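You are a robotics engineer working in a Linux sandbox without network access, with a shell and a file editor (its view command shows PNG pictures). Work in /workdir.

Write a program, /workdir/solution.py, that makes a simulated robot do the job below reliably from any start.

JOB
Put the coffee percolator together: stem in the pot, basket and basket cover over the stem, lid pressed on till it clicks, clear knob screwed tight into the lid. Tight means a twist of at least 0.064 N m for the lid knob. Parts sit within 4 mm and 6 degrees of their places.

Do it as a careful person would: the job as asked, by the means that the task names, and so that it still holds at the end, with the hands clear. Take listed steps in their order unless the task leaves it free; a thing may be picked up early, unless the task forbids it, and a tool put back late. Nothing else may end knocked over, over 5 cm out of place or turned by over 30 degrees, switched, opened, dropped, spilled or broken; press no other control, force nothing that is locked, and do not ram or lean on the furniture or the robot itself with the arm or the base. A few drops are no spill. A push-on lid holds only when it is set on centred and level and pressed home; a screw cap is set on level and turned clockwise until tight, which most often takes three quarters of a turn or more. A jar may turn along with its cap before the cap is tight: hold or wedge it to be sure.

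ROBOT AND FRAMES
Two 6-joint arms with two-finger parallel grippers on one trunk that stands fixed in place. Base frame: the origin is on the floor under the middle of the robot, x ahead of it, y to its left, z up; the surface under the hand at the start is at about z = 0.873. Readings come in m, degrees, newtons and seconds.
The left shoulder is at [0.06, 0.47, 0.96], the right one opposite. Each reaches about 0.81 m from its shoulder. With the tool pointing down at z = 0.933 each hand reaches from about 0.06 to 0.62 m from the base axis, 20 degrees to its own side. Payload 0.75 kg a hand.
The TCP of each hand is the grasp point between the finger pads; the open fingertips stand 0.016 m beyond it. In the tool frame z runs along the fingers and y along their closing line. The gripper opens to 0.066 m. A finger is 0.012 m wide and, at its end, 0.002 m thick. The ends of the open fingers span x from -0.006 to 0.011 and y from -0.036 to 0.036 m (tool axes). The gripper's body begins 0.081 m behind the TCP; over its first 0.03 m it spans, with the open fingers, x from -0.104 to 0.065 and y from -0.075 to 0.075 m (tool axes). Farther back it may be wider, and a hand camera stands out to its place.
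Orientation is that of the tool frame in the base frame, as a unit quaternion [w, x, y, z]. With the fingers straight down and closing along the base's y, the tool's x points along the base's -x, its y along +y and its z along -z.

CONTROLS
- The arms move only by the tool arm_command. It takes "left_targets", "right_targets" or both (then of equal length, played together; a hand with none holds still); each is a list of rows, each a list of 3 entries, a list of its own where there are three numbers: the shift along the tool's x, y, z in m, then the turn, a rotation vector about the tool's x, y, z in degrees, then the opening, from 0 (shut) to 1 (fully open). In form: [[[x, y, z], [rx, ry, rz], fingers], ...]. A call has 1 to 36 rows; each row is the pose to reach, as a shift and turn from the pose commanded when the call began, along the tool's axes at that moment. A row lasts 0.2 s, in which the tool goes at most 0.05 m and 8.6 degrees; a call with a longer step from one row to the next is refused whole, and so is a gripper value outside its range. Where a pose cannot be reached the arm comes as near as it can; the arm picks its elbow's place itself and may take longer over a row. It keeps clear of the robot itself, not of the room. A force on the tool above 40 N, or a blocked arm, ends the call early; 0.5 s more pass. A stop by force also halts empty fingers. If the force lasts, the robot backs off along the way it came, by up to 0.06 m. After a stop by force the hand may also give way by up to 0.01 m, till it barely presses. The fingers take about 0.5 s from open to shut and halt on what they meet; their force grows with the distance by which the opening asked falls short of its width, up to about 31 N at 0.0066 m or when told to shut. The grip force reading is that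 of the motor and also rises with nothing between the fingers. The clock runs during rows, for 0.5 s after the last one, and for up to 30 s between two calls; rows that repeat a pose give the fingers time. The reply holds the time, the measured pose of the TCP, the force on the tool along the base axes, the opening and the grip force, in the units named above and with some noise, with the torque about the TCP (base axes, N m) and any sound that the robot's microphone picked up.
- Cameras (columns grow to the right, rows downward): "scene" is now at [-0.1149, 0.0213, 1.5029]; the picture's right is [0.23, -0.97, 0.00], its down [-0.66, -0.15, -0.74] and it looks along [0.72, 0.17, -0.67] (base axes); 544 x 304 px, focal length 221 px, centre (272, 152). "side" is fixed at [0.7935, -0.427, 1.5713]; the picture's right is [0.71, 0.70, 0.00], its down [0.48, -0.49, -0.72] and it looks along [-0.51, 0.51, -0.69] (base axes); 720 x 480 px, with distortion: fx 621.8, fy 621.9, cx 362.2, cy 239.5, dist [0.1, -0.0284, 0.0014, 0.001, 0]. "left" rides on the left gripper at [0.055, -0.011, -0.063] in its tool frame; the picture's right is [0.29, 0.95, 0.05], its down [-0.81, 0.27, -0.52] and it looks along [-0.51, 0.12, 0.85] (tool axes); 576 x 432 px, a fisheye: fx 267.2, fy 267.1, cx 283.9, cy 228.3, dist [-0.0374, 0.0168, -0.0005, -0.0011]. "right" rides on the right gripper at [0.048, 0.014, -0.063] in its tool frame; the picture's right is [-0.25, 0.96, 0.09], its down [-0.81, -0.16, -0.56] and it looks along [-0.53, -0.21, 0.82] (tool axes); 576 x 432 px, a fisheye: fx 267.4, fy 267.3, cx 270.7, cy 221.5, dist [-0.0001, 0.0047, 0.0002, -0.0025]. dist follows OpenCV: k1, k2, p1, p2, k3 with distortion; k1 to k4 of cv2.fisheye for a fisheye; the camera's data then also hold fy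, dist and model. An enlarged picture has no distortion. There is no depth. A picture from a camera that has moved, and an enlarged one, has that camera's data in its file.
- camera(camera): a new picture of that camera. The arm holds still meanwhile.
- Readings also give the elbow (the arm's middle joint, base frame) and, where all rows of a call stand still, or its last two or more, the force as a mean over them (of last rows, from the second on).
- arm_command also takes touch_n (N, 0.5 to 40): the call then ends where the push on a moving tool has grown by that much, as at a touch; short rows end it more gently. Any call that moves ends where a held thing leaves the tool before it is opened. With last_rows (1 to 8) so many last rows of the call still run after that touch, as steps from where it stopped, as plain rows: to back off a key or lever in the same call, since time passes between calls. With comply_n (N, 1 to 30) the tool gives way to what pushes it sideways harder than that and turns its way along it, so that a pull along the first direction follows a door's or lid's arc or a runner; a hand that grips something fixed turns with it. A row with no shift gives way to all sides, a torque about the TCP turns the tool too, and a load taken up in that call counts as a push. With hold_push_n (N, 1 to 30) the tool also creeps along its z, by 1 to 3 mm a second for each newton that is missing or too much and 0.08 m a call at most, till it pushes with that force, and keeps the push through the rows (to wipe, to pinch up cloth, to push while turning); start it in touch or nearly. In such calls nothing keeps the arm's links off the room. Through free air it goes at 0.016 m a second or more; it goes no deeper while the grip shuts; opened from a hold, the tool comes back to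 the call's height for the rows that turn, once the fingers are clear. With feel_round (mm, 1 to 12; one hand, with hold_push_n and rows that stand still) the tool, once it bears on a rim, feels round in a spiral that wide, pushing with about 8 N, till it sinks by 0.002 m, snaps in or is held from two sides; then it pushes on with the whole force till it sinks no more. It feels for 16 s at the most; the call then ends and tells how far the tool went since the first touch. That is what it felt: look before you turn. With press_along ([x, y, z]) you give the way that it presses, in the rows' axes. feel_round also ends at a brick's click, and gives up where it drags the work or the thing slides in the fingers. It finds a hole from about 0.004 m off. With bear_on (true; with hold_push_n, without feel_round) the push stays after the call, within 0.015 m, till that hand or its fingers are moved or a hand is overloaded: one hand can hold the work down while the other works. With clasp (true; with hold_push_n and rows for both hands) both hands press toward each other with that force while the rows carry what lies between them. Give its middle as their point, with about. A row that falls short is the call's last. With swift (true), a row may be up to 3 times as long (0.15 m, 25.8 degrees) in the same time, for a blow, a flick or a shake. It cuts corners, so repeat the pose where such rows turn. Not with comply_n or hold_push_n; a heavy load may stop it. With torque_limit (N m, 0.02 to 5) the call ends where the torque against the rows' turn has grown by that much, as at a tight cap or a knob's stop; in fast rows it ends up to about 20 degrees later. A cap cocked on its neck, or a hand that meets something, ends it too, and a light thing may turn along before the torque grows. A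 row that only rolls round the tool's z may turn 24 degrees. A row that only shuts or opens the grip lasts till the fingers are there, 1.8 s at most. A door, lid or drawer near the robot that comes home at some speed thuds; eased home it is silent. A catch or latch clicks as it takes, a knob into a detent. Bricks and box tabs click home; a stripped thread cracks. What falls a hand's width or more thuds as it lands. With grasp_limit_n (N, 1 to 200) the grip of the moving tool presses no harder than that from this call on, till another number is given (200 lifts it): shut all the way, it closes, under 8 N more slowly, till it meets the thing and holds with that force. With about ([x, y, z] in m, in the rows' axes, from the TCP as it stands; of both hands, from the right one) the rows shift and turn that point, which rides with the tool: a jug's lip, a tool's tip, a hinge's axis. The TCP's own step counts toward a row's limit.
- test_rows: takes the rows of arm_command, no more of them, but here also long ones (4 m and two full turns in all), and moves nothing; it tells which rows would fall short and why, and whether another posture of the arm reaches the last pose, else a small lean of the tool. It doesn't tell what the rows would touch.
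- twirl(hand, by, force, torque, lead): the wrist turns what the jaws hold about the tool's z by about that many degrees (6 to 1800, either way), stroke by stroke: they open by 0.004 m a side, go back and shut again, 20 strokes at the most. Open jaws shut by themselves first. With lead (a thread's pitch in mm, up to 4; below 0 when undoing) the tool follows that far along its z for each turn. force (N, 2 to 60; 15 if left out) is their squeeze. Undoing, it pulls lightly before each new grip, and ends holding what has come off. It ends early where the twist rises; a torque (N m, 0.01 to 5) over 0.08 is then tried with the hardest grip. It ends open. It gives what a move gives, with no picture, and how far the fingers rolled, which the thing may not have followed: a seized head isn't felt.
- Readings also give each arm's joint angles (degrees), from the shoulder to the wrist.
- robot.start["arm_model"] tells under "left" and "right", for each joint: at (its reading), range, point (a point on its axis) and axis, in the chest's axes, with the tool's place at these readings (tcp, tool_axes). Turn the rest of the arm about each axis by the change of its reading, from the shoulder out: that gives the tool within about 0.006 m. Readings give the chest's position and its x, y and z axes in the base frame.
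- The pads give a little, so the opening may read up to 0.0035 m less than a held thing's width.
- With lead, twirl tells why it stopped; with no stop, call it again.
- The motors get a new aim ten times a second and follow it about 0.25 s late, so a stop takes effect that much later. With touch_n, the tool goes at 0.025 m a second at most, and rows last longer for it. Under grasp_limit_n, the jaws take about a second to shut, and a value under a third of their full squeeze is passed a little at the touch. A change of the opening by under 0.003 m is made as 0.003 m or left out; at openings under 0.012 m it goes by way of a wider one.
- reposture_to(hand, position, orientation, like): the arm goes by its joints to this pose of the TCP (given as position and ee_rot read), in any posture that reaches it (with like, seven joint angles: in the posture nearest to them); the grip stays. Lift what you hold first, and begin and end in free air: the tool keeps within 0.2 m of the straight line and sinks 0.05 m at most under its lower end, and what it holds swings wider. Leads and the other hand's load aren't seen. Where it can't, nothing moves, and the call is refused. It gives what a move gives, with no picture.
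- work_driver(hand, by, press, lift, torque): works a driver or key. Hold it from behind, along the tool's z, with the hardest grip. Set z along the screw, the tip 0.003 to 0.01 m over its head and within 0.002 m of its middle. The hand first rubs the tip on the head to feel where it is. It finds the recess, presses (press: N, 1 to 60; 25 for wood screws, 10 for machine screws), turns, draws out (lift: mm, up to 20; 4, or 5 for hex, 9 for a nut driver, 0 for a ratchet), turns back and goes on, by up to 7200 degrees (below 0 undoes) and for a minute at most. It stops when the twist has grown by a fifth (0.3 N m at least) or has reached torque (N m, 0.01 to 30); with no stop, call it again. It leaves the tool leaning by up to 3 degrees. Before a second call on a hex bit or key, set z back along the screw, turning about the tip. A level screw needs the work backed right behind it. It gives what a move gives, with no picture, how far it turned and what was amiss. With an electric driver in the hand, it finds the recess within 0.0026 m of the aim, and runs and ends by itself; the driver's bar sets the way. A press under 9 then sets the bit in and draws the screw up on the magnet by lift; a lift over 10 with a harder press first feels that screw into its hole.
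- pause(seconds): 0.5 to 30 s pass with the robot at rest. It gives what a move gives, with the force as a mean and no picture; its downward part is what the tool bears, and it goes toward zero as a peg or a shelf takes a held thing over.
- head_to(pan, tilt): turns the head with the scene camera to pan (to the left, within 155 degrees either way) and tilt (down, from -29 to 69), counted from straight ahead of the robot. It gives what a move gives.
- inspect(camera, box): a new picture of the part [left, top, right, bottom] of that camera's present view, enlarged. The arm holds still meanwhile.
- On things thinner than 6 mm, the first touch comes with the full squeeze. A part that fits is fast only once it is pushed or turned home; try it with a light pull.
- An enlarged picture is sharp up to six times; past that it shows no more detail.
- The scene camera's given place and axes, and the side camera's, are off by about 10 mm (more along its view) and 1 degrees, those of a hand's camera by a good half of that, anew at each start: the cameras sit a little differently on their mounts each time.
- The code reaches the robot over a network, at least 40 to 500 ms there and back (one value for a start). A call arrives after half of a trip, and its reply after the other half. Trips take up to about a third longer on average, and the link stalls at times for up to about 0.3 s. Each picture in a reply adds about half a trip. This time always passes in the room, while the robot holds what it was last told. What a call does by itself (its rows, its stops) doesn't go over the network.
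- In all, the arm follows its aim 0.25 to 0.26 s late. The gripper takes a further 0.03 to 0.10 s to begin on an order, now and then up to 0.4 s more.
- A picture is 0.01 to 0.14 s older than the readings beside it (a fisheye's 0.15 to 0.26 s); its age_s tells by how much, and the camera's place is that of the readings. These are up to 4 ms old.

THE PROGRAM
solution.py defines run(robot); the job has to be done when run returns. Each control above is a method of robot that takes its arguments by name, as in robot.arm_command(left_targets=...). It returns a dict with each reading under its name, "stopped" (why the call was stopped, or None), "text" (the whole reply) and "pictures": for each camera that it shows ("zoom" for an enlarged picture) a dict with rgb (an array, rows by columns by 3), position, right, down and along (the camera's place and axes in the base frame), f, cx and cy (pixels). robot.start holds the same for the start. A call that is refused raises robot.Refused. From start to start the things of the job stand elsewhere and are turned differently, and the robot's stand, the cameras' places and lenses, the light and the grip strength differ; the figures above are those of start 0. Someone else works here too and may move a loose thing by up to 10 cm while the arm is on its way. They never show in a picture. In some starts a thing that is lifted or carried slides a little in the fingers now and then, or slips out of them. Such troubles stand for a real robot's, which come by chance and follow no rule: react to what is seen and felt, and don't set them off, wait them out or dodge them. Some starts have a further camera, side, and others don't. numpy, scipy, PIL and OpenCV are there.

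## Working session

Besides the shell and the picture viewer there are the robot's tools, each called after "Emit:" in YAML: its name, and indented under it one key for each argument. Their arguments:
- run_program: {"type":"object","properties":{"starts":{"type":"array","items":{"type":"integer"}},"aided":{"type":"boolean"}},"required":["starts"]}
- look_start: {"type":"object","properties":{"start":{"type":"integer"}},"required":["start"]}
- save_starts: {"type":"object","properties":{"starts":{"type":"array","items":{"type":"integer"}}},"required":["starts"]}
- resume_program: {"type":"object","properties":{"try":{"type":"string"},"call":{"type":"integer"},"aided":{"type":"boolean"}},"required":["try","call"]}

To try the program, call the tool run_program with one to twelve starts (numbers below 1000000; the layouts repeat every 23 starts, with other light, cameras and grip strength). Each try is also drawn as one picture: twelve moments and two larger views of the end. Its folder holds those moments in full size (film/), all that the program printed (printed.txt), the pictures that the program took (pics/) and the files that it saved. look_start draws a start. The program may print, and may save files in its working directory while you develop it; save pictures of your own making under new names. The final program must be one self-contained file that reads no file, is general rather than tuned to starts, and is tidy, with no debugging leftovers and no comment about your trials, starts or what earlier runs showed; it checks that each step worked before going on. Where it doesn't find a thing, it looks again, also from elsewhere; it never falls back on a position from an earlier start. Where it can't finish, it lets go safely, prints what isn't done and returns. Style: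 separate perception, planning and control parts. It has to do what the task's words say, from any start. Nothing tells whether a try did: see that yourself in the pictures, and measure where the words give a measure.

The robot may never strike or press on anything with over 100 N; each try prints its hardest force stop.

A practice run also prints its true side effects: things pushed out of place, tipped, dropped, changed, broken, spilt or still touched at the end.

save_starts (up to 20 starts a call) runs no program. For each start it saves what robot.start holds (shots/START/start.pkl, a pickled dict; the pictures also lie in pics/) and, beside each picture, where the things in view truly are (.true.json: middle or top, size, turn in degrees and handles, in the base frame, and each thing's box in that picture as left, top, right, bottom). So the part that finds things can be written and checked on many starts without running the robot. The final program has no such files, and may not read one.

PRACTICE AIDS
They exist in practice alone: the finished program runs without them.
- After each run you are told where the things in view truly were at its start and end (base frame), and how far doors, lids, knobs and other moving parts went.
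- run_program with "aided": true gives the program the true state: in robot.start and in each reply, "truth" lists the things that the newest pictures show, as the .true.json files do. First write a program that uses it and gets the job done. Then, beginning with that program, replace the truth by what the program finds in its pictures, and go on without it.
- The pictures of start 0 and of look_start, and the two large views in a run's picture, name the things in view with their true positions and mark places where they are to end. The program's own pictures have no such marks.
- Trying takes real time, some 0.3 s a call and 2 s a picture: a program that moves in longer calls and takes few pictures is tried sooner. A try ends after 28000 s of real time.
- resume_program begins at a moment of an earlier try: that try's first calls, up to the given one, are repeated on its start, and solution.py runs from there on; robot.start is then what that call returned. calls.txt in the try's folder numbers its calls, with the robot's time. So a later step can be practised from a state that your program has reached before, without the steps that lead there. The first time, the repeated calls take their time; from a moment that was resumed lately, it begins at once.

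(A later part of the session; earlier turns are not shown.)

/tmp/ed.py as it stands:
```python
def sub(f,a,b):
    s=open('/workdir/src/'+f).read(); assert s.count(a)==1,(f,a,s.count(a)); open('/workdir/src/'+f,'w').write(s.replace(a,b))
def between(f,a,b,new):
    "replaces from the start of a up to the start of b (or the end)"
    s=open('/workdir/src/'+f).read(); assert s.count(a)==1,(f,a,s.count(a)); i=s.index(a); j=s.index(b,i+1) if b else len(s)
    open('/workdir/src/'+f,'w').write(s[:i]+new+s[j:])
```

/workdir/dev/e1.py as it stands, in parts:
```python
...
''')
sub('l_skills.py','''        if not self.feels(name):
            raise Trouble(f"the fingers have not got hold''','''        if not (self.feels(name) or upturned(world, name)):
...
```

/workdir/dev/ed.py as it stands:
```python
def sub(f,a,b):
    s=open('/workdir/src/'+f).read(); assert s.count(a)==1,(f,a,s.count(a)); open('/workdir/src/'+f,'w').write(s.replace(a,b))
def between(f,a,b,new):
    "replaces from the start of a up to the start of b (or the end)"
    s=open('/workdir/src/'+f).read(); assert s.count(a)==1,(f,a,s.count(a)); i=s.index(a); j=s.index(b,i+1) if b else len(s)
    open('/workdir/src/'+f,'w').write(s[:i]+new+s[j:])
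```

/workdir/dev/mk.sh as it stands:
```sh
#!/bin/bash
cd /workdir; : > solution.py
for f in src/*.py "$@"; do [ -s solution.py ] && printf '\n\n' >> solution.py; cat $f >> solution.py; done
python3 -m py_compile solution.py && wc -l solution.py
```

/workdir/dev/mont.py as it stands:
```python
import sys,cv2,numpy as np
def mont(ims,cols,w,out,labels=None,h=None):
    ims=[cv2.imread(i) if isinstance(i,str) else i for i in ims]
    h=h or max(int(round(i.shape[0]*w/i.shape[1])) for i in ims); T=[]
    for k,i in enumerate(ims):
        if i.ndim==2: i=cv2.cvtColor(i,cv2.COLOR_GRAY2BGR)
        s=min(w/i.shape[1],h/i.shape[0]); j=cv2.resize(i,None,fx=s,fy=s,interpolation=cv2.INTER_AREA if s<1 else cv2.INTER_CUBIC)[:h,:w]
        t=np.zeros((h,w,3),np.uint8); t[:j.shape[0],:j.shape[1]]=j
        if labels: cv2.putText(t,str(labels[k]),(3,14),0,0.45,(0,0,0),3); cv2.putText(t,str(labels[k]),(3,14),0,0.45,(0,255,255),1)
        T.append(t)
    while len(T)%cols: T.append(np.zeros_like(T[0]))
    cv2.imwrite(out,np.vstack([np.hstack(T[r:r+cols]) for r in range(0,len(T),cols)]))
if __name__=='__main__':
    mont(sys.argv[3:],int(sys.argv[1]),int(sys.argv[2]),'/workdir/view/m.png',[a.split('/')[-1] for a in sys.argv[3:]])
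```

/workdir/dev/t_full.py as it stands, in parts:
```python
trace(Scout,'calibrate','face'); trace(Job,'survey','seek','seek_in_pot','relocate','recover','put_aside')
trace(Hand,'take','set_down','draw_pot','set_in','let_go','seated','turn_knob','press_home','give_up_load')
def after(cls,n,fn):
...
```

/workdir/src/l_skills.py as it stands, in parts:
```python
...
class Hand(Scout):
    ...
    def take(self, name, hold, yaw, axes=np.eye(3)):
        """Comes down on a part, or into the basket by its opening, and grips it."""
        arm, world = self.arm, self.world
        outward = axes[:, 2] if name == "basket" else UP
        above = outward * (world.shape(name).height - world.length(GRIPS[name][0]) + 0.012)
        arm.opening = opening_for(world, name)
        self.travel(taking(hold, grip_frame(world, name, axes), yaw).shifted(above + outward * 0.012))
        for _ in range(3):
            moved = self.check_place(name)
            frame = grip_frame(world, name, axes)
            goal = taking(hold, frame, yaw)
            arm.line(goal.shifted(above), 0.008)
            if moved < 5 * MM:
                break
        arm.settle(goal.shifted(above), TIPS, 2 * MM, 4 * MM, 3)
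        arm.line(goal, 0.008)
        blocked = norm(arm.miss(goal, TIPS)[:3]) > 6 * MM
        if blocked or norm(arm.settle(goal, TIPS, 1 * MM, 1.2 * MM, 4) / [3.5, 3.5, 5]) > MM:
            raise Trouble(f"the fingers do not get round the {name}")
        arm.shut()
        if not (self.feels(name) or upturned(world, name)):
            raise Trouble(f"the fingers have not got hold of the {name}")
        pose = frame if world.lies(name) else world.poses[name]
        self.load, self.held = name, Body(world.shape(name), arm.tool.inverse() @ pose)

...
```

```bash
cd /workdir && for d in runs/066*; do echo == ${d: -3}; grep -A9 "TURN_OVER" $d/log.txt | grep -E "TURN_OVER|settle|took|r10" | sed -e 's/ q \[.*//' -e 's/^[^]]*] *//' | tr '\n' ' ' | sed 's/TURN_OVER/\n/g' | tr -s ' ' | cut -c1-200; echo; done; ls runs/066_start206 | grep -E "^v07[3-9].*jpg"; python3 dev/mont.py 4 350 runs/066_start206/v07[3489]_*.jpg
```

```text
== 196

 right cover settle [-0.5 0.6 -0.2] settle [-0.5 0.3 0.4] took gap 0.6 pitch 135 v53 cover sc 0.82 sh 0.53 lk 1.42 r10 d [-1.2 0.1 -2.9] tilt [-0.6 -1.1] 
 right lid settle [ 0.2 -0.3 -0.7] settle [-0.4 -0.1 -0.7] took gap 2.2 pitch 135 v73 lid sc 0.80 sh 0.46 lk 1.35 r10 d [ 0.8 -0.5 1.7] tilt [2.7 2.3] 

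== 197

 left cover settle [ 1.3 -0. -0. ] settle [0.1 0.1 0.7] took gap 0.8 pitch 135 v42 cover sc 0.81 sh 0.75 lk 1.43 r10 d [-3.2 -3.2 -1.8] tilt [-0.6 0.5] 
 left lid settle [ 0.3 -1.8 0.6] settle [-0.2 -0.5 1.1] took gap 2.8 pitch 135 v81 lid sc 0.75 sh 0.59 lk 1.36 r10 d [0.5 1.8 4.5] tilt [ 4.2 -4.7] 

== 200

 left cover 
 left cover settle [-0.5 -0.1 0.1] settle [-0.3 -0.9 1.1] took gap 0.4 pitch 135 v48 cover sc 0.85 sh 0.56 lk 1.48 r10 d [-0.1 -1.4 -3.9] tilt [-1.4 0.3] 
 left lid settle [-0.3 0.4 -1.3] settle [1.2 0.9 0.4] took gap 2.3 pitch 135 v67 lid sc 0.69 sh 0.69 lk 1.27 r10 d [0.2 1.7 1.7] tilt [ 2.3 -2.1] 

== 201

 left cover settle [-0.1 0.4 -1.1] settle [ 0.1 -0.5 -0.8] took gap 1.1 pitch 135 v36 cover sc 0.75 sh 0.54 lk 1.33 r10 d [ 2.9 0.8 -1.3] tilt [ 0.4 -1.7] 
 left lid settle [ 0.5 0.3 -0.1] settle [ 0.1 -0.3 0. ] took gap 2.3 pitch 135 v55 lid sc 0.72 sh 0.67 lk 1.29 r10 d [1.2 0.9 1.1] tilt [-2.8 2.8] 

== 202

 left cover settle [-0.8 -1.3 -0.3] settle [ 0.5 0.1 -0.1] took gap 0.7 pitch 135 v38 cover sc 0.64 sh 0.66 lk 1.15 r10 d [ 4.6 2.2 -3.2] tilt [-0.4 1.6] 
 left lid settle [-0.2 0.4 0.3] settle [0.4 0.1 1.2] took gap 2.6 pitch 135 v57 lid sc 0.70 sh 0.63 lk 1.27 r10 d [-1.3 1.3 2.8] tilt [2.4 5.7] 

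== 206

 left cover settle [-0.6 0.5 -0.3] settle [ 0.4 -0.1 0.2] took gap 0.8 pitch 135 v47 cover sc 0.89 sh 0.74 lk 1.56 r10 d [-5.4 1.6 -2.3] tilt [-1.3 0.1] 
 right lid settle [-1.3 -0.9 -3.9] settle [-0.1 -0.8 0.8] took gap 2.7 pitch 135 v74 lid sc 0.80 sh 0.57 lk 1.41 r10 d [ 0.4 -1.8 2.8] tilt [-7.3 -4. ] 
 right lid settle [-1.2 0.7 2.1] settle [0.8 0.3 1.1] took gap 2.5 pitch 135 v79 lid sc 0.80 sh 0.56 lk 1.39 r10 d [ 0.4 -1.1 1.3] tilt [-7.4 -3.6] 

v073_lid.jpg
v074_lid.jpg
v075_find_lid.jpg
v076_find_lid.jpg
v077_exam_lid.jpg
v078_lid.jpg
v079_lid.jpg
```

View /workdir/view/m.png

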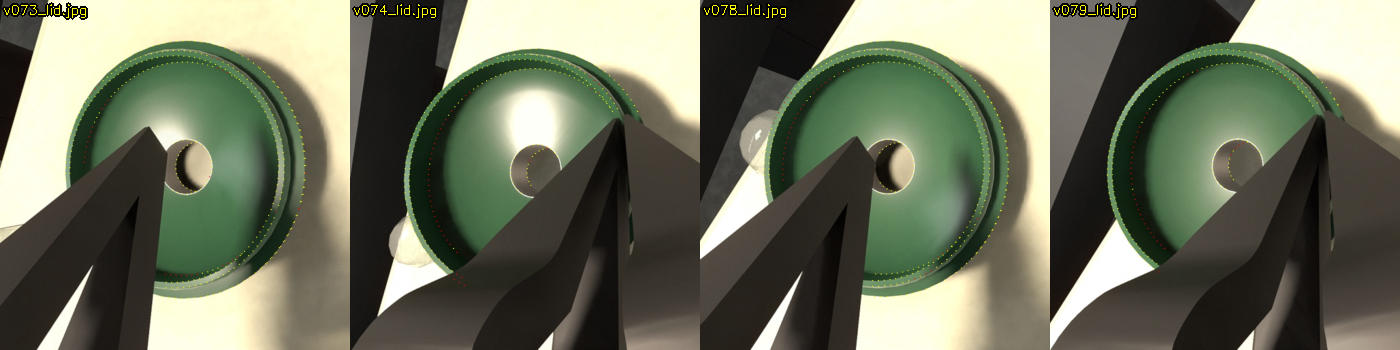

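```bash
cd /workdir && dev/mk.sh && diff snap/solution_final1.py solution.py; awk 'length>115{print FILENAME": "FNR}' solution.py; head -24 solution.py; grep -nE "open\(|pickle|print\(|imwrite|truth" solution.py
```

```text
2600 solution.py
182,186c182,186
<     "cover": Shape([(4.3, 4), (41.67, 0), (40.86, 6.15), (7.71, 7.75), (7.71, 19), (7.22, 19.5),
<                     (4.3, 19.5), (4.3, 4)], rings=[1, 2, 3, 5, 6], sides=[1, 3], pivot=6),
<     "lid": Shape([(11.3, 15), (44.6, 0), (46, 7.6), (50, 7.6), (50.15, 9.7), (32.2, 17.3),
<                   (18.14, 20.25), (18.14, 32.6), (17.7, 33.1), (12.37, 33.1), (11.3, 31.65), (11.3, 15)],
<                  rings=[3, 4, 6, 7, 9, 10], sides=[6], pivot=10),
---
>     "cover": Shape([(4.3, 4.1), (40.1, 4.1), (40.1, 0), (41.67, 0), (40.86, 6.15), (7.71, 7.75), (7.71, 19),
>                     (7.22, 19.5), (4.3, 19.5), (4.3, 4.1)], rings=[0, 1, 2, 3, 4, 5, 7, 8], sides=[3, 5], pivot=6),
>     "lid": Shape([(11.3, 17.3), (41.7, 8.3), (41.7, 0), (43.7, 0), (46, 1.3), (46, 7.6), (50, 7.6), (50.15, 9.7),
>                   (32.2, 17.3), (18.14, 20.25), (18.14, 32.6), (17.7, 33.1), (12.37, 33.1), (11.3, 31.65),
>                   (11.3, 17.3)], rings=[0, 1, 2, 3, 6, 7, 9, 10, 12, 13], sides=[9], pivot=10),
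921c921
< FALLEN = {"stem": [104.5], "basket": [90], "cover": [], "lid": [], "knob": [50, 90, 128, 180]}
---
> FALLEN = {"stem": [104.5], "basket": [90], "cover": [180], "lid": [180], "knob": [50, 90, 128, 180]}
1320a1321,1324
> # An upturned part is pinched by its skirt: the radius of that, and how deep the fingertips go into it (mm).
> SKIRTS = {"cover": (40.9, 4.5), "lid": (43.8, 7)}
> # The hand's pitch as it pinches a skirt, and as it stands that part on its edge.
> PINCH_PITCH, EDGE_PITCH = -45 * DEG, 64 * DEG
1348a1353,1371
> def upturned(world, name):
>     return name in SKIRTS and world.poses[name].axis[2] < -0.9
> 
> 
> def skirt_holds(world, name):
>     """The ways to hold an upturned part: the part in the tool frame."""
>     radius, depth = map(world.length, SKIRTS[name])
>     R = attitude(0, PINCH_PITCH + np.pi)
>     for side in (-1, 1):
>         yield Body(world.shape(name), Pose([0, side * radius, depth] - R @ FINGER_CORNERS[2], R).inverse())
> 
> 
> def on_edge(held, spot, yaw):
>     """The tool pose that stands a part held by its skirt on its edge, from where it tips over onto that spot."""
>     R = attitude(yaw, EDGE_PITCH)
>     part = Body(held.shape, Pose(R=R) @ held.pose)
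>     return Pose(spot + heading(yaw) * held.shape.radius - np.r_[part.middle[:2], part.bottom()], R)
> 
> 
1616a1640,1655
>     def turning_over(self, name, taker, pot_spot):
>         """The cost of turning a part over, and the grip and the pose of release for it, if there are any."""
>         frame, best = grip_frame(self.world, name, DOWNWARD), (np.inf, None)
>         spots = self.free_spots(name, frame.p, taker, pot_spot)
>         for held in skirt_holds(self.world, name):
>             picks, pilot = self.standing_costs(name, held, frame), self.pilot(0.02, held, [name])
>             lifted = taking(held, frame, YAWS[picks.argmin()]).shifted(UP * 0.025)
>             for (cost, spot), yaw in itertools.product(spots, YAWS):
>                 release = on_edge(held, spot, yaw)
>                 ends = release, release.shifted(-release.axis * 0.06)
>                 cost += picks.min() + max(map(self.strain, ends))
>                 if (cost < best[0] and min(map(pilot.clearance, ends)) > 7 * MM
>                         and pilot.route(lifted, release.shifted(UP * 0.025))):
>                     best = (cost, ((held, YAWS[picks.argmin()], frame.R), release))
>         return best
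> 
1965c2004
<         if not self.feels(name):
---
>         if not (self.feels(name) or upturned(world, name)):
2024a2064,2079
>     def turn_over(self, name, grip, release):
>         """Stands an upturned part on its edge, leaning toward the hand, and draws back so that it tips over."""
>         arm = self.arm
>         self.take(name, *grip)
>         del self.world.poses[name]
>         self.lift(0.025)
>         if not self.sight(name, 0.01, self.held_pose(), 5 * DEG)[1]:
>             raise Trouble(f"the {name} has slipped")
>         self.travel(release.shifted(UP * 0.025))
>         arm.line(release, 0.006, free=False)
>         self.world.put(name, self.world.standing(self.held_pose().p))
>         self.load = self.held = None
>         arm.grip(0.016)
>         arm.line(release.shifted(-release.axis * 0.06), 0.006)
>         self.lift(0.04)
> 
2360a2416,2417
>         if upturned(self.world, name):
>             return self.turn_over(name, pot_spot)
2373a2431,2442
> 
>     def turn_over(self, name, pot_spot):
>         """Turns an upturned part over, to be sought anew; tells whether a hand could."""
>         def plan(hand):
>             return hand.planner.turning_over(name, self.worker.planner, pot_spot)
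> 
>         hand = min(self.hands, key=lambda hand: plan(hand)[0] + (not hand.calibrated))
>         if way := plan(self.ready(hand))[1]:
>             hand.turn_over(name, *way)
>             self.moved.append(name)
>             self.missing.add(name)
>         return bool(way)
"""Puts the coffee percolator together: stem, basket, basket cover, lid and knob."""
import contextlib
import copy
import itertools
import re

import cv2
import numpy as np
from scipy.spatial import ConvexHull
from scipy.spatial.transform import Rotation

MM = 1e-3
DEG = np.pi / 180
UP = np.array([0.0, 0.0, 1.0])


# ---------------------------------------------------------------------------
# Geometry
# ---------------------------------------------------------------------------

def norm(v):
    return np.linalg.norm(v, axis=-1)


981:    def footprint(self, name):
988:        discs = self.footprint(name)
2600:        print("Not done:", "; ".join([*undone, "the knob is not screwed tight", *troubles[-1:]]))
```

```bash
cd /workdir/dev && python3 - <<'EOF'
from ed import *
sub('l_skills.py','by its opening, and grips it."""','by its opening, and grips it. A skirt is too thin to feel."""')
EOF
cd .. && dev/mk.sh && awk 'length>115{print FILENAME": "FNR}' solution.py; cp solution.py snap/solution_final2.py; rm -rf snap/src_final2; cp -r src snap/src_final2; md5sum solution.py
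```

```text
2600 solution.py
46f832d7ce192293f95faa82a52829cb  solution.py
```

Emit:
run_program:
  starts: [208,209,210,211,212,213,214,215,216,217,218,219]

```text
start 208: the program ran to its end; ended at 600 s after 317 calls; force stops 0; side effects: none; picture: runs/067_start208/film.png
truly, at the start (base frame, m): percolator pot middle [0.497, 0.04, 0.939], turned -78.0 degrees; percolator stem middle [0.367, 0.245, 0.943], turned 49.0 degrees; percolator basket middle [0.499, 0.213, 0.892], turned -107.0 degrees; basket cover middle [0.381, 0.106, 0.879], turned -98.0 degrees; percolator lid middle [0.474, -0.181, 0.886], turned 72.0 degrees; lid knob middle [0.341, -0.021, 0.884], turned 35.0 degrees; tea bag middle [0.596, -0.203, 0.872]; utensil drawer middle [0.472, -0.019, 0.739], slid to 0.0 (shut 0.0, open 0.36); tea bag middle [0.587, -0.268, 0.872]; dial middle [0.644, 0.18, 0.917], turned to 0.0 degrees (shut 0.0, open 355.0)
truly, at the end (base frame, m): percolator pot middle [0.369, 0.156, 0.939], turned -121.0 degrees; percolator stem middle [0.376, 0.166, 0.947], turned 2.0 degrees; percolator basket middle [0.376, 0.166, 0.962], turned -136.0 degrees; basket cover middle [0.376, 0.166, 0.99], turned -156.0 degrees; percolator lid middle [0.376, 0.168, 1.017], turned 59.0 degrees; lid knob middle [0.376, 0.168, 1.042], turned -179.0 degrees; tea bag middle [0.587, -0.268, 0.872]; enamel mug middle [0.61, -0.515, 0.906], turned -135.0 degrees; enamel mug middle [0.645, -0.355, 0.906], turned 107.0 degrees
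truly, parts that move: utensil drawer slides from 0 (shut) to 360 (open) mm: 0 at the start, 0 to 0 on the way, 0 at the end; dial turns from 0 (shut) to 355 (open) degrees: 0 at the start, 0 to 0 on the way, 0 at the end

start 209: the program ran to its end; ended at 615 s after 331 calls; force stops 0; side effects: none; picture: runs/067_start209/film.png
truly, at the start (base frame, m): percolator pot middle [0.553, 0.04, 0.932], turned -3.0 degrees; percolator stem middle [0.405, -0.035, 0.936], turned 153.0 degrees; percolator basket middle [0.446, -0.172, 0.885], turned -169.0 degrees; basket cover middle [0.54, 0.166, 0.872], turned 134.0 degrees; percolator lid middle [0.389, 0.167, 0.879], turned -94.0 degrees; lid knob middle [0.435, 0.05, 0.876], turned 48.0 degrees; tea bag middle [0.579, -0.207, 0.865]; tea bag middle [0.567, -0.271, 0.865]; wooden spoon middle [0.366, 0.115, 0.709], turned -96.0 degrees; utensil drawer middle [0.437, -0.014, 0.732], slid to 0.0278 (shut 0.0, open 0.36)
truly, at the end (base frame, m): percolator pot middle [0.489, 0.246, 0.932], turned -52.0 degrees; percolator stem middle [0.481, 0.255, 0.94], turned 137.0 degrees; percolator basket middle [0.481, 0.255, 0.955], turned -163.0 degrees; basket cover middle [0.481, 0.255, 0.983], turned 121.0 degrees; percolator lid middle [0.481, 0.257, 1.01], turned 172.0 degrees; lid knob middle [0.481, 0.257, 1.035], turned -113.0 degrees; enamel mug middle [0.562, -0.356, 0.899], turned 128.0 degrees; tea bag middle [0.567, -0.271, 0.865]; enamel mug middle [0.598, -0.531, 0.899], turned -156.0 degrees
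truly, parts that move: utensil drawer slides from 0 (shut) to 360 (open) mm: 27.8 at the start, 27.8 to 27.8 on the way, 27.8 at the end; dial turns from 0 (shut) to 355 (open) degrees: 0 at the start, 0 to 0 on the way, 0 at the end

start 210: the program ran to its end; ended at 679 s after 322 calls; force stops 0; side effects: none; picture: runs/067_start210/film.png
truly, at the start (base frame, m): percolator pot middle [0.577, -0.025, 0.932], turned -55.0 degrees; percolator stem middle [0.398, 0.201, 0.936], turned -91.0 degrees; percolator basket middle [0.434, -0.217, 0.886], turned 180.0 degrees; basket cover middle [0.416, 0.069, 0.873], turned 126.0 degrees; percolator lid middle [0.52, 0.132, 0.88], turned -54.0 degrees; lid knob middle [0.408, -0.025, 0.878], turned 103.0 degrees; utensil drawer middle [0.429, -0.069, 0.734], slid to 0.0525 (shut 0.0, open 0.36); tea strainer middle [0.352, -0.245, 0.725], turned -86.0 degrees
truly, at the end (base frame, m): percolator pot middle [0.409, 0.152, 0.932], turned -82.0 degrees; percolator stem middle [0.409, 0.164, 0.94], turned -91.0 degrees; percolator basket middle [0.408, 0.164, 0.955], turned -48.0 degrees; basket cover middle [0.409, 0.164, 0.983], turned 116.0 degrees; percolator lid middle [0.407, 0.165, 1.01], turned -154.0 degrees; lid knob middle [0.408, 0.165, 1.035], turned -10.0 degrees; enamel mug middle [0.576, -0.415, 0.903], turned 127.0 degrees; tea bag middle [0.593, -0.325, 0.866]
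truly, parts that move: utensil drawer slides from 0 (shut) to 360 (open) mm: 52.5 at the start, 52.5 to 52.5 on the way, 52.5 at the end; dial turns from 0 (shut) to 355 (open) degrees: 0 at the start, 0 to 0 on the way, 0 at the end

start 211: the program ran to its end; ended at 501 s after 243 calls; force stops 0; side effects: none; picture: runs/067_start211/film.png
truly, at the start (base frame, m): percolator pot middle [0.513, 0.063, 0.941], turned -94.0 degrees; percolator stem middle [0.324, 0.269, 0.945], turned 164.0 degrees; percolator basket middle [0.456, 0.29, 0.896], turned -93.0 degrees; basket cover middle [0.37, 0.173, 0.884], turned -68.0 degrees; percolator lid middle [0.382, -0.037, 0.89], turned 97.0 degrees; lid knob middle [0.307, 0.115, 0.888], turned -174.0 degrees; dial middle [0.609, 0.268, 0.922], turned to 0.0 degrees (shut 0.0, open 355.0); kitchen timer middle [0.609, 0.268, 0.891], turned -82.0 degrees; enamel mug middle [0.571, -0.268, 0.912], turned 158.0 degrees; enamel mug middle [0.638, -0.42, 0.912], turned -127.0 degrees; utensil drawer middle [0.434, 0.053, 0.744], slid to 0.0 (shut 0.0, open 0.36)
truly, at the end (base frame, m): percolator pot middle [0.427, 0.203, 0.941], turned -112.0 degrees; percolator stem middle [0.431, 0.214, 0.949], turned 48.0 degrees; percolator basket middle [0.431, 0.215, 0.963], turned 118.0 degrees; basket cover middle [0.431, 0.215, 0.991], turned 13.0 degrees; percolator lid middle [0.431, 0.215, 1.017], turned 98.0 degrees; lid knob middle [0.431, 0.215, 1.041], turned -73.0 degrees; enamel mug middle [0.571, -0.268, 0.912], turned 158.0 degrees; dial middle [0.609, 0.268, 0.922], turned to 0.0 degrees (shut 0.0, open 355.0); kitchen timer middle [0.609, 0.268, 0.891], turned -82.0 degrees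; enamel mug middle [0.638, -0.42, 0.912], turned -127.0 degrees
truly, parts that move: dial turns from 0 (shut) to 355 (open) degrees: 0 at the start, 0 to 0 on the way, 0 at the end; utensil drawer slides from 0 (shut) to 360 (open) mm: 0 at the start, 0 to 0 on the way, 0 at the end

start 212: the program ran to its end; ended at 839 s after 377 calls; force stops 0; side effects: none; picture: runs/067_start212/film.png
truly, at the start (base frame, m): percolator pot middle [0.528, 0.037, 0.933], turned -106.0 degrees; percolator stem middle [0.436, 0.288, 0.937], turned -75.0 degrees; percolator basket middle [0.52, 0.209, 0.889], turned -7.0 degrees; basket cover middle [0.413, 0.187, 0.877], turned -100.0 degrees; percolator lid middle [0.46, -0.127, 0.883], turned -49.0 degrees; lid knob middle [0.69, 0.124, 0.881], turned 13.0 degrees; wooden spoon middle [0.369, 0.157, 0.714], turned -95.0 degrees; tea strainer middle [0.364, -0.144, 0.731], turned -87.0 degrees; utensil drawer middle [0.444, 0.03, 0.738], slid to 0.0545 (shut 0.0, open 0.36); dial middle [0.692, 0.234, 0.915], turned to 0.0 degrees (shut 0.0, open 355.0); tea bag middle [0.616, -0.164, 0.871]
truly, at the end (base frame, m): percolator pot middle [0.448, 0.279, 0.933], turned -141.0 degrees; percolator stem middle [0.457, 0.287, 0.94], turned -130.0 degrees; percolator basket middle [0.457, 0.287, 0.954], turned -61.0 degrees; basket cover middle [0.457, 0.287, 0.981], turned -146.0 degrees; percolator lid middle [0.458, 0.286, 1.007], turned -34.0 degrees; lid knob middle [0.458, 0.286, 1.03], turned -164.0 degrees; enamel mug middle [0.573, -0.333, 0.905], turned 177.0 degrees; enamel mug middle [0.604, -0.519, 0.905], turned -95.0 degrees
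truly, parts that move: utensil drawer slides from 0 (shut) to 360 (open) mm: 54.5 at the start, 54.5 to 54.5 on the way, 54.5 at the end; dial turns from 0 (shut) to 355 (open) degrees: 0 at the start, 0 to 0 on the way, 0 at the end

start 213: the program ran to its end; ended at 519 s after 273 calls; force stops 0; side effects: none; picture: runs/067_start213/film.png
truly, at the start (base frame, m): percolator pot middle [0.498, 0.128, 0.941], turned -147.0 degrees; percolator stem middle [0.336, 0.286, 0.945], turned 45.0 degrees; percolator basket middle [0.38, -0.108, 0.895], turned -155.0 degrees; basket cover middle [0.343, 0.113, 0.882], turned -111.0 degrees; percolator lid middle [0.454, 0.288, 0.889], turned 155.0 degrees; lid knob middle [0.416, 0.018, 0.887], turned 58.0 degrees; dial middle [0.562, 0.286, 0.92], turned to 0.0 degrees (shut 0.0, open 355.0); kitchen timer middle [0.562, 0.286, 0.89], turned -48.0 degrees; utensil drawer middle [0.423, 0.065, 0.743], slid to 0.0 (shut 0.0, open 0.36); enamel mug middle [0.654, -0.395, 0.91], turned -124.0 degrees
truly, at the end (base frame, m): percolator pot middle [0.365, 0.157, 0.941], turned -168.0 degrees; percolator stem middle [0.379, 0.159, 0.949], turned 3.0 degrees; percolator basket middle [0.379, 0.159, 0.964], turned -156.0 degrees; basket cover middle [0.38, 0.159, 0.992], turned -108.0 degrees; percolator lid middle [0.378, 0.16, 1.019], turned 103.0 degrees; lid knob middle [0.378, 0.16, 1.043], turned -63.0 degrees; dial middle [0.562, 0.286, 0.92], turned to 0.0 degrees (shut 0.0, open 355.0); kitchen timer middle [0.562, 0.286, 0.89], turned -48.0 degrees; enamel mug middle [0.605, -0.253, 0.91], turned 151.0 degrees; dish brush middle [0.61, 0.396, 0.891], turned 6.0 degrees
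truly, parts that move: dial turns from 0 (shut) to 355 (open) degrees: 0 at the start, 0 to 0 on the way, 0 at the end; utensil drawer slides from 0 (shut) to 360 (open) mm: 0 at the start, 0 to 0 on the way, 0 at the end

start 214: the program ran to its end; ended at 714 s after 339 calls; force stops 0; side effects: none; picture: runs/067_start214/film.png
truly, at the start (base frame, m): percolator pot middle [0.594, 0.05, 0.936], turned 95.0 degrees; percolator stem middle [0.38, 0.285, 0.94], turned 175.0 degrees; percolator basket middle [0.515, 0.287, 0.89], turned 92.0 degrees; basket cover middle [0.412, 0.024, 0.877], turned -62.0 degrees; percolator lid middle [0.433, -0.188, 0.884], turned -14.0 degrees; lid knob middle [0.464, 0.205, 0.881], turned 10.0 degrees; tea bag middle [0.594, -0.16, 0.87]; wooden spoon middle [0.335, 0.15, 0.714], turned -92.0 degrees; tea strainer middle [0.343, -0.152, 0.73], turned -84.0 degrees; utensil drawer middle [0.415, 0.026, 0.737], slid to 0.0528 (shut 0.0, open 0.36); dial middle [0.671, 0.24, 0.915], turned to 0.0 degrees (shut 0.0, open 355.0); tea bag middle [0.586, -0.225, 0.87]; kitchen timer middle [0.671, 0.24, 0.884], turned -69.0 degrees
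truly, at the end (base frame, m): percolator pot middle [0.429, 0.214, 0.936], turned 58.0 degrees; percolator stem middle [0.422, 0.202, 0.944], turned 22.0 degrees; percolator basket middle [0.423, 0.201, 0.959], turned 82.0 degrees; basket cover middle [0.423, 0.201, 0.987], turned -103.0 degrees; percolator lid middle [0.422, 0.203, 1.014], turned -20.0 degrees; lid knob middle [0.422, 0.203, 1.038], turned 74.0 degrees; enamel mug middle [0.619, -0.517, 0.906], turned -133.0 degrees
truly, parts that move: utensil drawer slides from 0 (shut) to 360 (open) mm: 52.8 at the start, 52.8 to 52.8 on the way, 52.8 at the end; dial turns from 0 (shut) to 355 (open) degrees: 0 at the start, 0 to 0 on the way, 0 at the end

start 215: the program ran to its end; ended at 591 s after 319 calls; force stops 0; side effects: none; picture: runs/067_start215/film.png
truly, at the start (base frame, m): percolator pot middle [0.508, 0.014, 0.931], turned -56.0 degrees; percolator stem middle [0.353, 0.227, 0.935], turned 62.0 degrees; percolator basket middle [0.351, -0.061, 0.888], turned -163.0 degrees; basket cover middle [0.358, 0.095, 0.876], turned -69.0 degrees; percolator lid middle [0.449, 0.192, 0.882], turned 175.0 degrees; lid knob middle [0.38, -0.173, 0.88], turned -49.0 degrees; dial middle [0.604, 0.182, 0.914], turned to 0.0 degrees (shut 0.0, open 355.0); kitchen timer middle [0.604, 0.182, 0.884], turned -79.0 degrees; utensil drawer middle [0.467, -0.046, 0.737], slid to 0.0 (shut 0.0, open 0.36); tea bag middle [0.613, -0.214, 0.87]
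truly, at the end (base frame, m): percolator pot middle [0.406, 0.174, 0.931], turned -83.0 degrees; percolator stem middle [0.405, 0.186, 0.939], turned 84.0 degrees; percolator basket middle [0.405, 0.186, 0.953], turned 179.0 degrees; basket cover middle [0.405, 0.185, 0.979], turned -47.0 degrees; percolator lid middle [0.404, 0.187, 1.005], turned 136.0 degrees; lid knob middle [0.404, 0.187, 1.028], turned 22.0 degrees
truly, parts that move: dial turns from 0 (shut) to 355 (open) degrees: 0 at the start, 0 to 0 on the way, 0 at the end; utensil drawer slides from 0 (shut) to 360 (open) mm: 0 at the start, 0 to 0 on the way, 0 at the end; spray bottle trigger turns from 0 (shut) to 20 (open) degrees: -0 at the start, -0 to -0 on the way, -0 at the end

start 216: the program ran to its end; ended at 686 s after 315 calls; force stops 0; side effects: none; picture: runs/067_start216/film.png
truly, at the start (base frame, m): percolator pot middle [0.517, 0.013, 0.929], turned 13.0 degrees; percolator stem middle [0.408, 0.26, 0.932], turned -48.0 degrees; percolator basket middle [0.371, -0.096, 0.885], turned -57.0 degrees; basket cover middle [0.346, 0.086, 0.873], turned -112.0 degrees; percolator lid middle [0.479, 0.167, 0.88], turned 75.0 degrees; lid knob middle [0.369, -0.006, 0.878], turned -88.0 degrees; dial middle [0.61, 0.226, 0.912], turned to 0.0 degrees (shut 0.0, open 355.0); kitchen timer middle [0.61, 0.226, 0.881], turned -65.0 degrees; utensil drawer middle [0.452, 0.031, 0.734], slid to 0.0 (shut 0.0, open 0.36); tea bag middle [0.607, -0.127, 0.867]
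truly, at the end (base frame, m): percolator pot middle [0.398, 0.151, 0.929], turned -7.0 degrees; percolator stem middle [0.385, 0.153, 0.936], turned -49.0 degrees; percolator basket middle [0.385, 0.153, 0.95], turned -59.0 degrees; basket cover middle [0.385, 0.153, 0.976], turned -163.0 degrees; percolator lid middle [0.385, 0.153, 1.002], turned 67.0 degrees; lid knob middle [0.385, 0.153, 1.025], turned 126.0 degrees; dial middle [0.61, 0.226, 0.912], turned to 0.0 degrees (shut 0.0, open 355.0)
truly, parts that move: dial turns from 0 (shut) to 355 (open) degrees: 0 at the start, 0 to 0 on the way, 0 at the end; utensil drawer slides from 0 (shut) to 360 (open) mm: 0 at the start, 0 to 0 on the way, 0 at the end

start 217: the program ran to its end; ended at 634 s after 298 calls; force stops 0; side effects: none; picture: runs/067_start217/film.png
truly, at the start (base frame, m): percolator pot middle [0.52, 0.052, 0.931], turned -31.0 degrees; percolator stem middle [0.325, 0.275, 0.935], turned 2.0 degrees; percolator basket middle [0.44, 0.271, 0.884], turned -62.0 degrees; basket cover middle [0.374, 0.006, 0.871], turned -66.0 degrees; percolator lid middle [0.474, -0.185, 0.878], turned 52.0 degrees; lid knob middle [0.403, 0.348, 0.876], turned 129.0 degrees; dial middle [0.585, 0.278, 0.909], turned to 0.0 degrees (shut 0.0, open 355.0); kitchen timer middle [0.585, 0.278, 0.879], turned -78.0 degrees; tea bag middle [0.606, -0.093, 0.865]; tea bag middle [0.613, -0.158, 0.865]; utensil drawer middle [0.444, 0.058, 0.732], slid to 0.0 (shut 0.0, open 0.36)
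truly, at the end (base frame, m): percolator pot middle [0.417, 0.176, 0.931], turned -60.0 degrees; percolator stem middle [0.412, 0.188, 0.939], turned -48.0 degrees; percolator basket middle [0.412, 0.189, 0.954], turned -110.0 degrees; basket cover middle [0.412, 0.188, 0.983], turned -91.0 degrees; percolator lid middle [0.41, 0.188, 1.01], turned 58.0 degrees; lid knob middle [0.41, 0.188, 1.035], turned 160.0 degrees; dial middle [0.585, 0.278, 0.909], turned to 0.0 degrees (shut 0.0, open 355.0); kitchen timer middle [0.585, 0.278, 0.879], turned -78.0 degrees; dish brush middle [0.618, 0.396, 0.882], turned 8.0 degrees
truly, parts that move: dial turns from 0 (shut) to 355 (open) degrees: 0 at the start, 0 to 0 on the way, 0 at the end; utensil drawer slides from 0 (shut) to 360 (open) mm: 0 at the start, 0 to 0 on the way, 0 at the end

start 218: the program ran to its end; ended at 414 s after 228 calls; force stops 0; side effects: none; picture: runs/067_start218/film.png
truly, at the start (base frame, m): percolator pot middle [0.487, 0.105, 0.929], turned 25.0 degrees; percolator stem middle [0.345, 0.253, 0.932], turned 73.0 degrees; percolator basket middle [0.461, 0.27, 0.885], turned 105.0 degrees; basket cover middle [0.319, 0.072, 0.873], turned -177.0 degrees; percolator lid middle [0.409, -0.07, 0.879], turned -120.0 degrees; lid knob middle [0.401, 0.203, 0.877], turned -81.0 degrees; dial middle [0.571, 0.314, 0.911], turned to 0.0 degrees (shut 0.0, open 355.0); kitchen timer middle [0.571, 0.314, 0.881], turned -59.0 degrees; tea bag middle [0.6, -0.08, 0.867]; tea bag middle [0.605, -0.144, 0.867]; utensil drawer middle [0.439, 0.073, 0.734], slid to 0.0 (shut 0.0, open 0.36); pepper shaker middle [0.647, 0.333, 0.907], turned -93.0 degrees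; salt shaker middle [0.67, 0.269, 0.909], turned -70.0 degrees; enamel mug middle [0.591, -0.288, 0.903], turned -146.0 degrees
truly, at the end (base frame, m): percolator pot middle [0.348, 0.092, 0.929], turned -2.0 degrees; percolator stem middle [0.335, 0.093, 0.936], turned 25.0 degrees; percolator basket middle [0.335, 0.093, 0.95], turned 50.0 degrees; basket cover middle [0.335, 0.093, 0.977], turned 167.0 degrees; percolator lid middle [0.335, 0.092, 1.002], turned -148.0 degrees; lid knob middle [0.335, 0.092, 1.025], turned 19.0 degrees; dial middle [0.571, 0.314, 0.911], turned to 0.0 degrees (shut 0.0, open 355.0); kitchen timer middle [0.571, 0.314, 0.881], turned -59.0 degrees; enamel mug middle [0.591, -0.288, 0.903], turned -146.0 degrees; pepper shaker middle [0.647, 0.333, 0.907], turned -93.0 degrees; dish brush middle [0.619, 0.409, 0.884], turned 7.0 degrees
truly, parts that move: dial turns from 0 (shut) to 355 (open) degrees: 0 at the start, 0 to 0 on the way, 0 at the end; utensil drawer slides from 0 (shut) to 360 (open) mm: 0 at the start, 0 to 0 on the way, 0 at the end

start 219: the program ran to its end; ended at 764 s after 347 calls; force stops 0; side effects: none; picture: runs/067_start219/film.png
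truly, at the start (base frame, m): percolator pot middle [0.507, 0.025, 0.933], turned 138.0 degrees; percolator stem middle [0.313, 0.249, 0.937], turned -12.0 degrees; percolator basket middle [0.375, -0.201, 0.887], turned 11.0 degrees; basket cover middle [0.326, 0.03, 0.875], turned 18.0 degrees; percolator lid middle [0.429, 0.235, 0.881], turned -11.0 degrees; lid knob middle [0.519, -0.09, 0.879], turned 26.0 degrees; dial middle [0.553, 0.215, 0.913], turned to 0.0 degrees (shut 0.0, open 355.0); kitchen timer middle [0.553, 0.215, 0.882], turned -102.0 degrees; tea bag middle [0.581, -0.182, 0.868]; utensil drawer middle [0.434, -0.016, 0.735], slid to 0.0 (shut 0.0, open 0.36); tea bag middle [0.581, -0.247, 0.868]
truly, at the end (base frame, m): percolator pot middle [0.335, 0.137, 0.933], turned 93.0 degrees; percolator stem middle [0.336, 0.124, 0.941], turned 23.0 degrees; percolator basket middle [0.335, 0.124, 0.956], turned -53.0 degrees; basket cover middle [0.336, 0.123, 0.984], turned -44.0 degrees; percolator lid middle [0.336, 0.124, 1.01], turned -73.0 degrees; lid knob middle [0.336, 0.124, 1.035], turned 88.0 degrees; enamel mug middle [0.566, -0.392, 0.905], turned 169.0 degrees; dial middle [0.553, 0.215, 0.913], turned to 0.0 degrees (shut 0.0, open 355.0); kitchen timer middle [0.553, 0.215, 0.882], turned -102.0 degrees; tea bag middle [0.581, -0.247, 0.868]
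truly, parts that move: dial turns from 0 (shut) to 355 (open) degrees: 0 at the start, 0 to 0 on the way, 0 at the end; utensil drawer slides from 0 (shut) to 360 (open) mm: 0 at the start, 0 to 0 on the way, 0 at the end
```

```bash
cd /workdir && md5sum solution.py runs/067_start219/solution.py; wc -c runs/067*/printed.txt | tail -13; ls runs/067_start219; for d in runs/067*; do echo ${d: -3} $(awk '{$1=$2=$3=""; print}' $d/calls.txt | sort | uniq -c | tr -s ' ' | tr '\n' ';' | cut -c1-300); done
```

```text
46f832d7ce192293f95faa82a52829cb  solution.py
46f832d7ce192293f95faa82a52829cb  runs/067_start219/solution.py
0 runs/067_start208/printed.txt
0 runs/067_start209/printed.txt
0 runs/067_start210/printed.txt
0 runs/067_start211/printed.txt
0 runs/067_start212/printed.txt
0 runs/067_start213/printed.txt
0 runs/067_start214/printed.txt
0 runs/067_start215/printed.txt
0 runs/067_start216/printed.txt
0 runs/067_start217/printed.txt
0 runs/067_start218/printed.txt
0 runs/067_start219/printed.txt
0 total
calls.txt
film
film.png
pics
printed.txt
solution.py
208 230 arm_command; 1 camera; 1 head_to; 85 inspect;
209 245 arm_command; 1 camera; 1 head_to; 84 inspect;
210 228 arm_command; 1 camera; 1 head_to; 92 inspect;
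211 176 arm_command; 1 camera; 1 head_to; 65 inspect;
212 279 arm_command; 1 camera; 1 head_to; 96 inspect;
213 198 arm_command; 1 camera; 1 head_to; 73 inspect;
214 254 arm_command; 1 camera; 1 head_to; 83 inspect;
215 230 arm_command; 1 camera; 1 head_to; 87 inspect;
216 239 arm_command; 1 camera; 1 head_to; 74 inspect;
217 221 arm_command; 1 camera; 1 head_to; 75 inspect;
218 164 arm_command; 1 camera; 1 head_to; 62 inspect;
219 258 arm_command; 1 camera; 1 head_to; 87 inspect;
```

View /workdir/runs/067_start212/film.png

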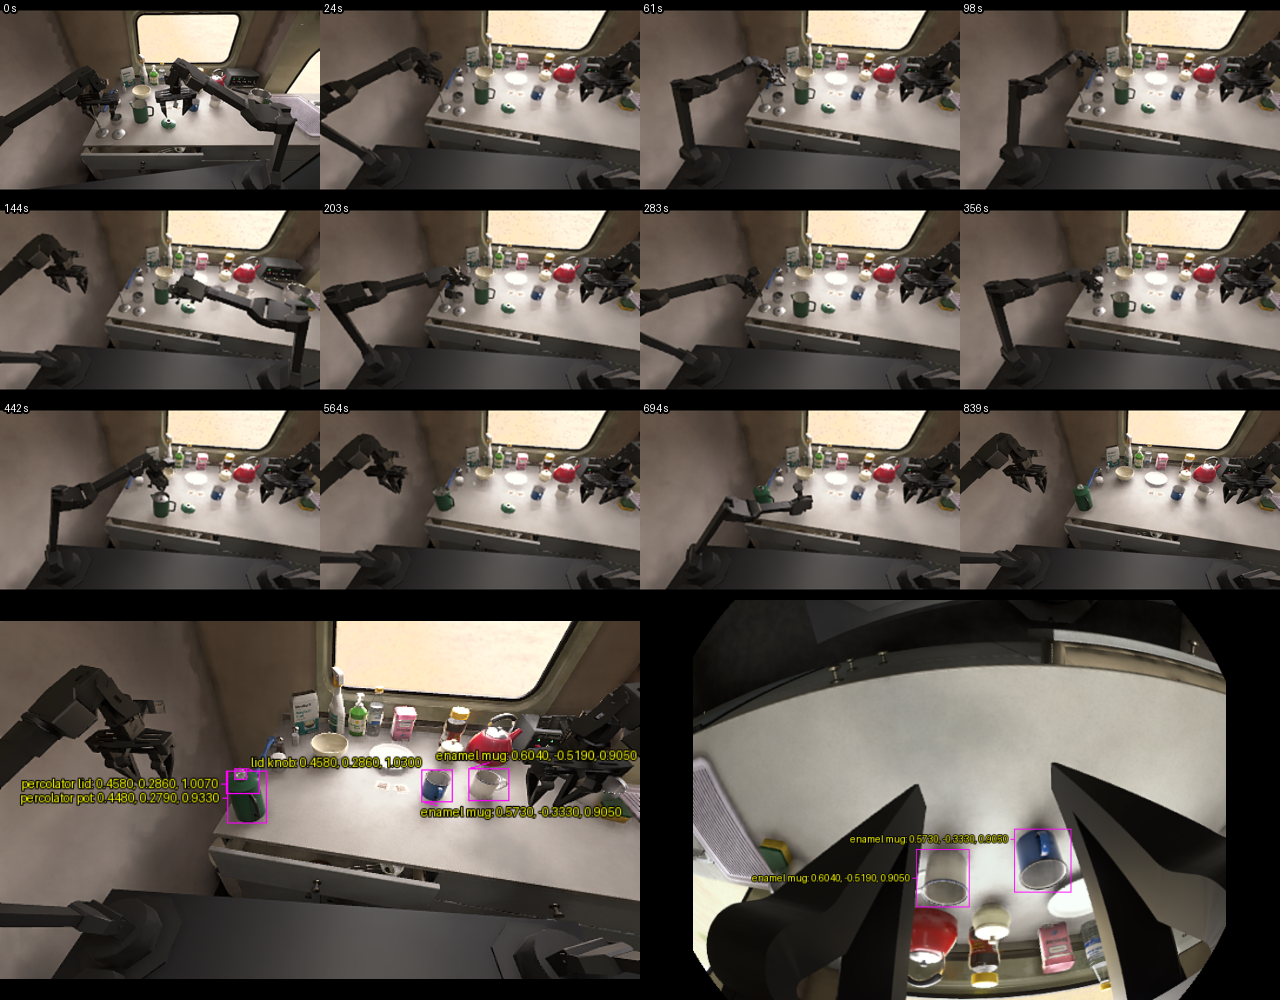

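```bash
cd /workdir && sed -i "s/trace(Hand,'take','set_down'/trace(Hand,'turn_over','take','set_down'/" dev/t_full.py && dev/mk.sh dev/dbg.py dev/t_full.py
```

```text
2692 solution.py
```

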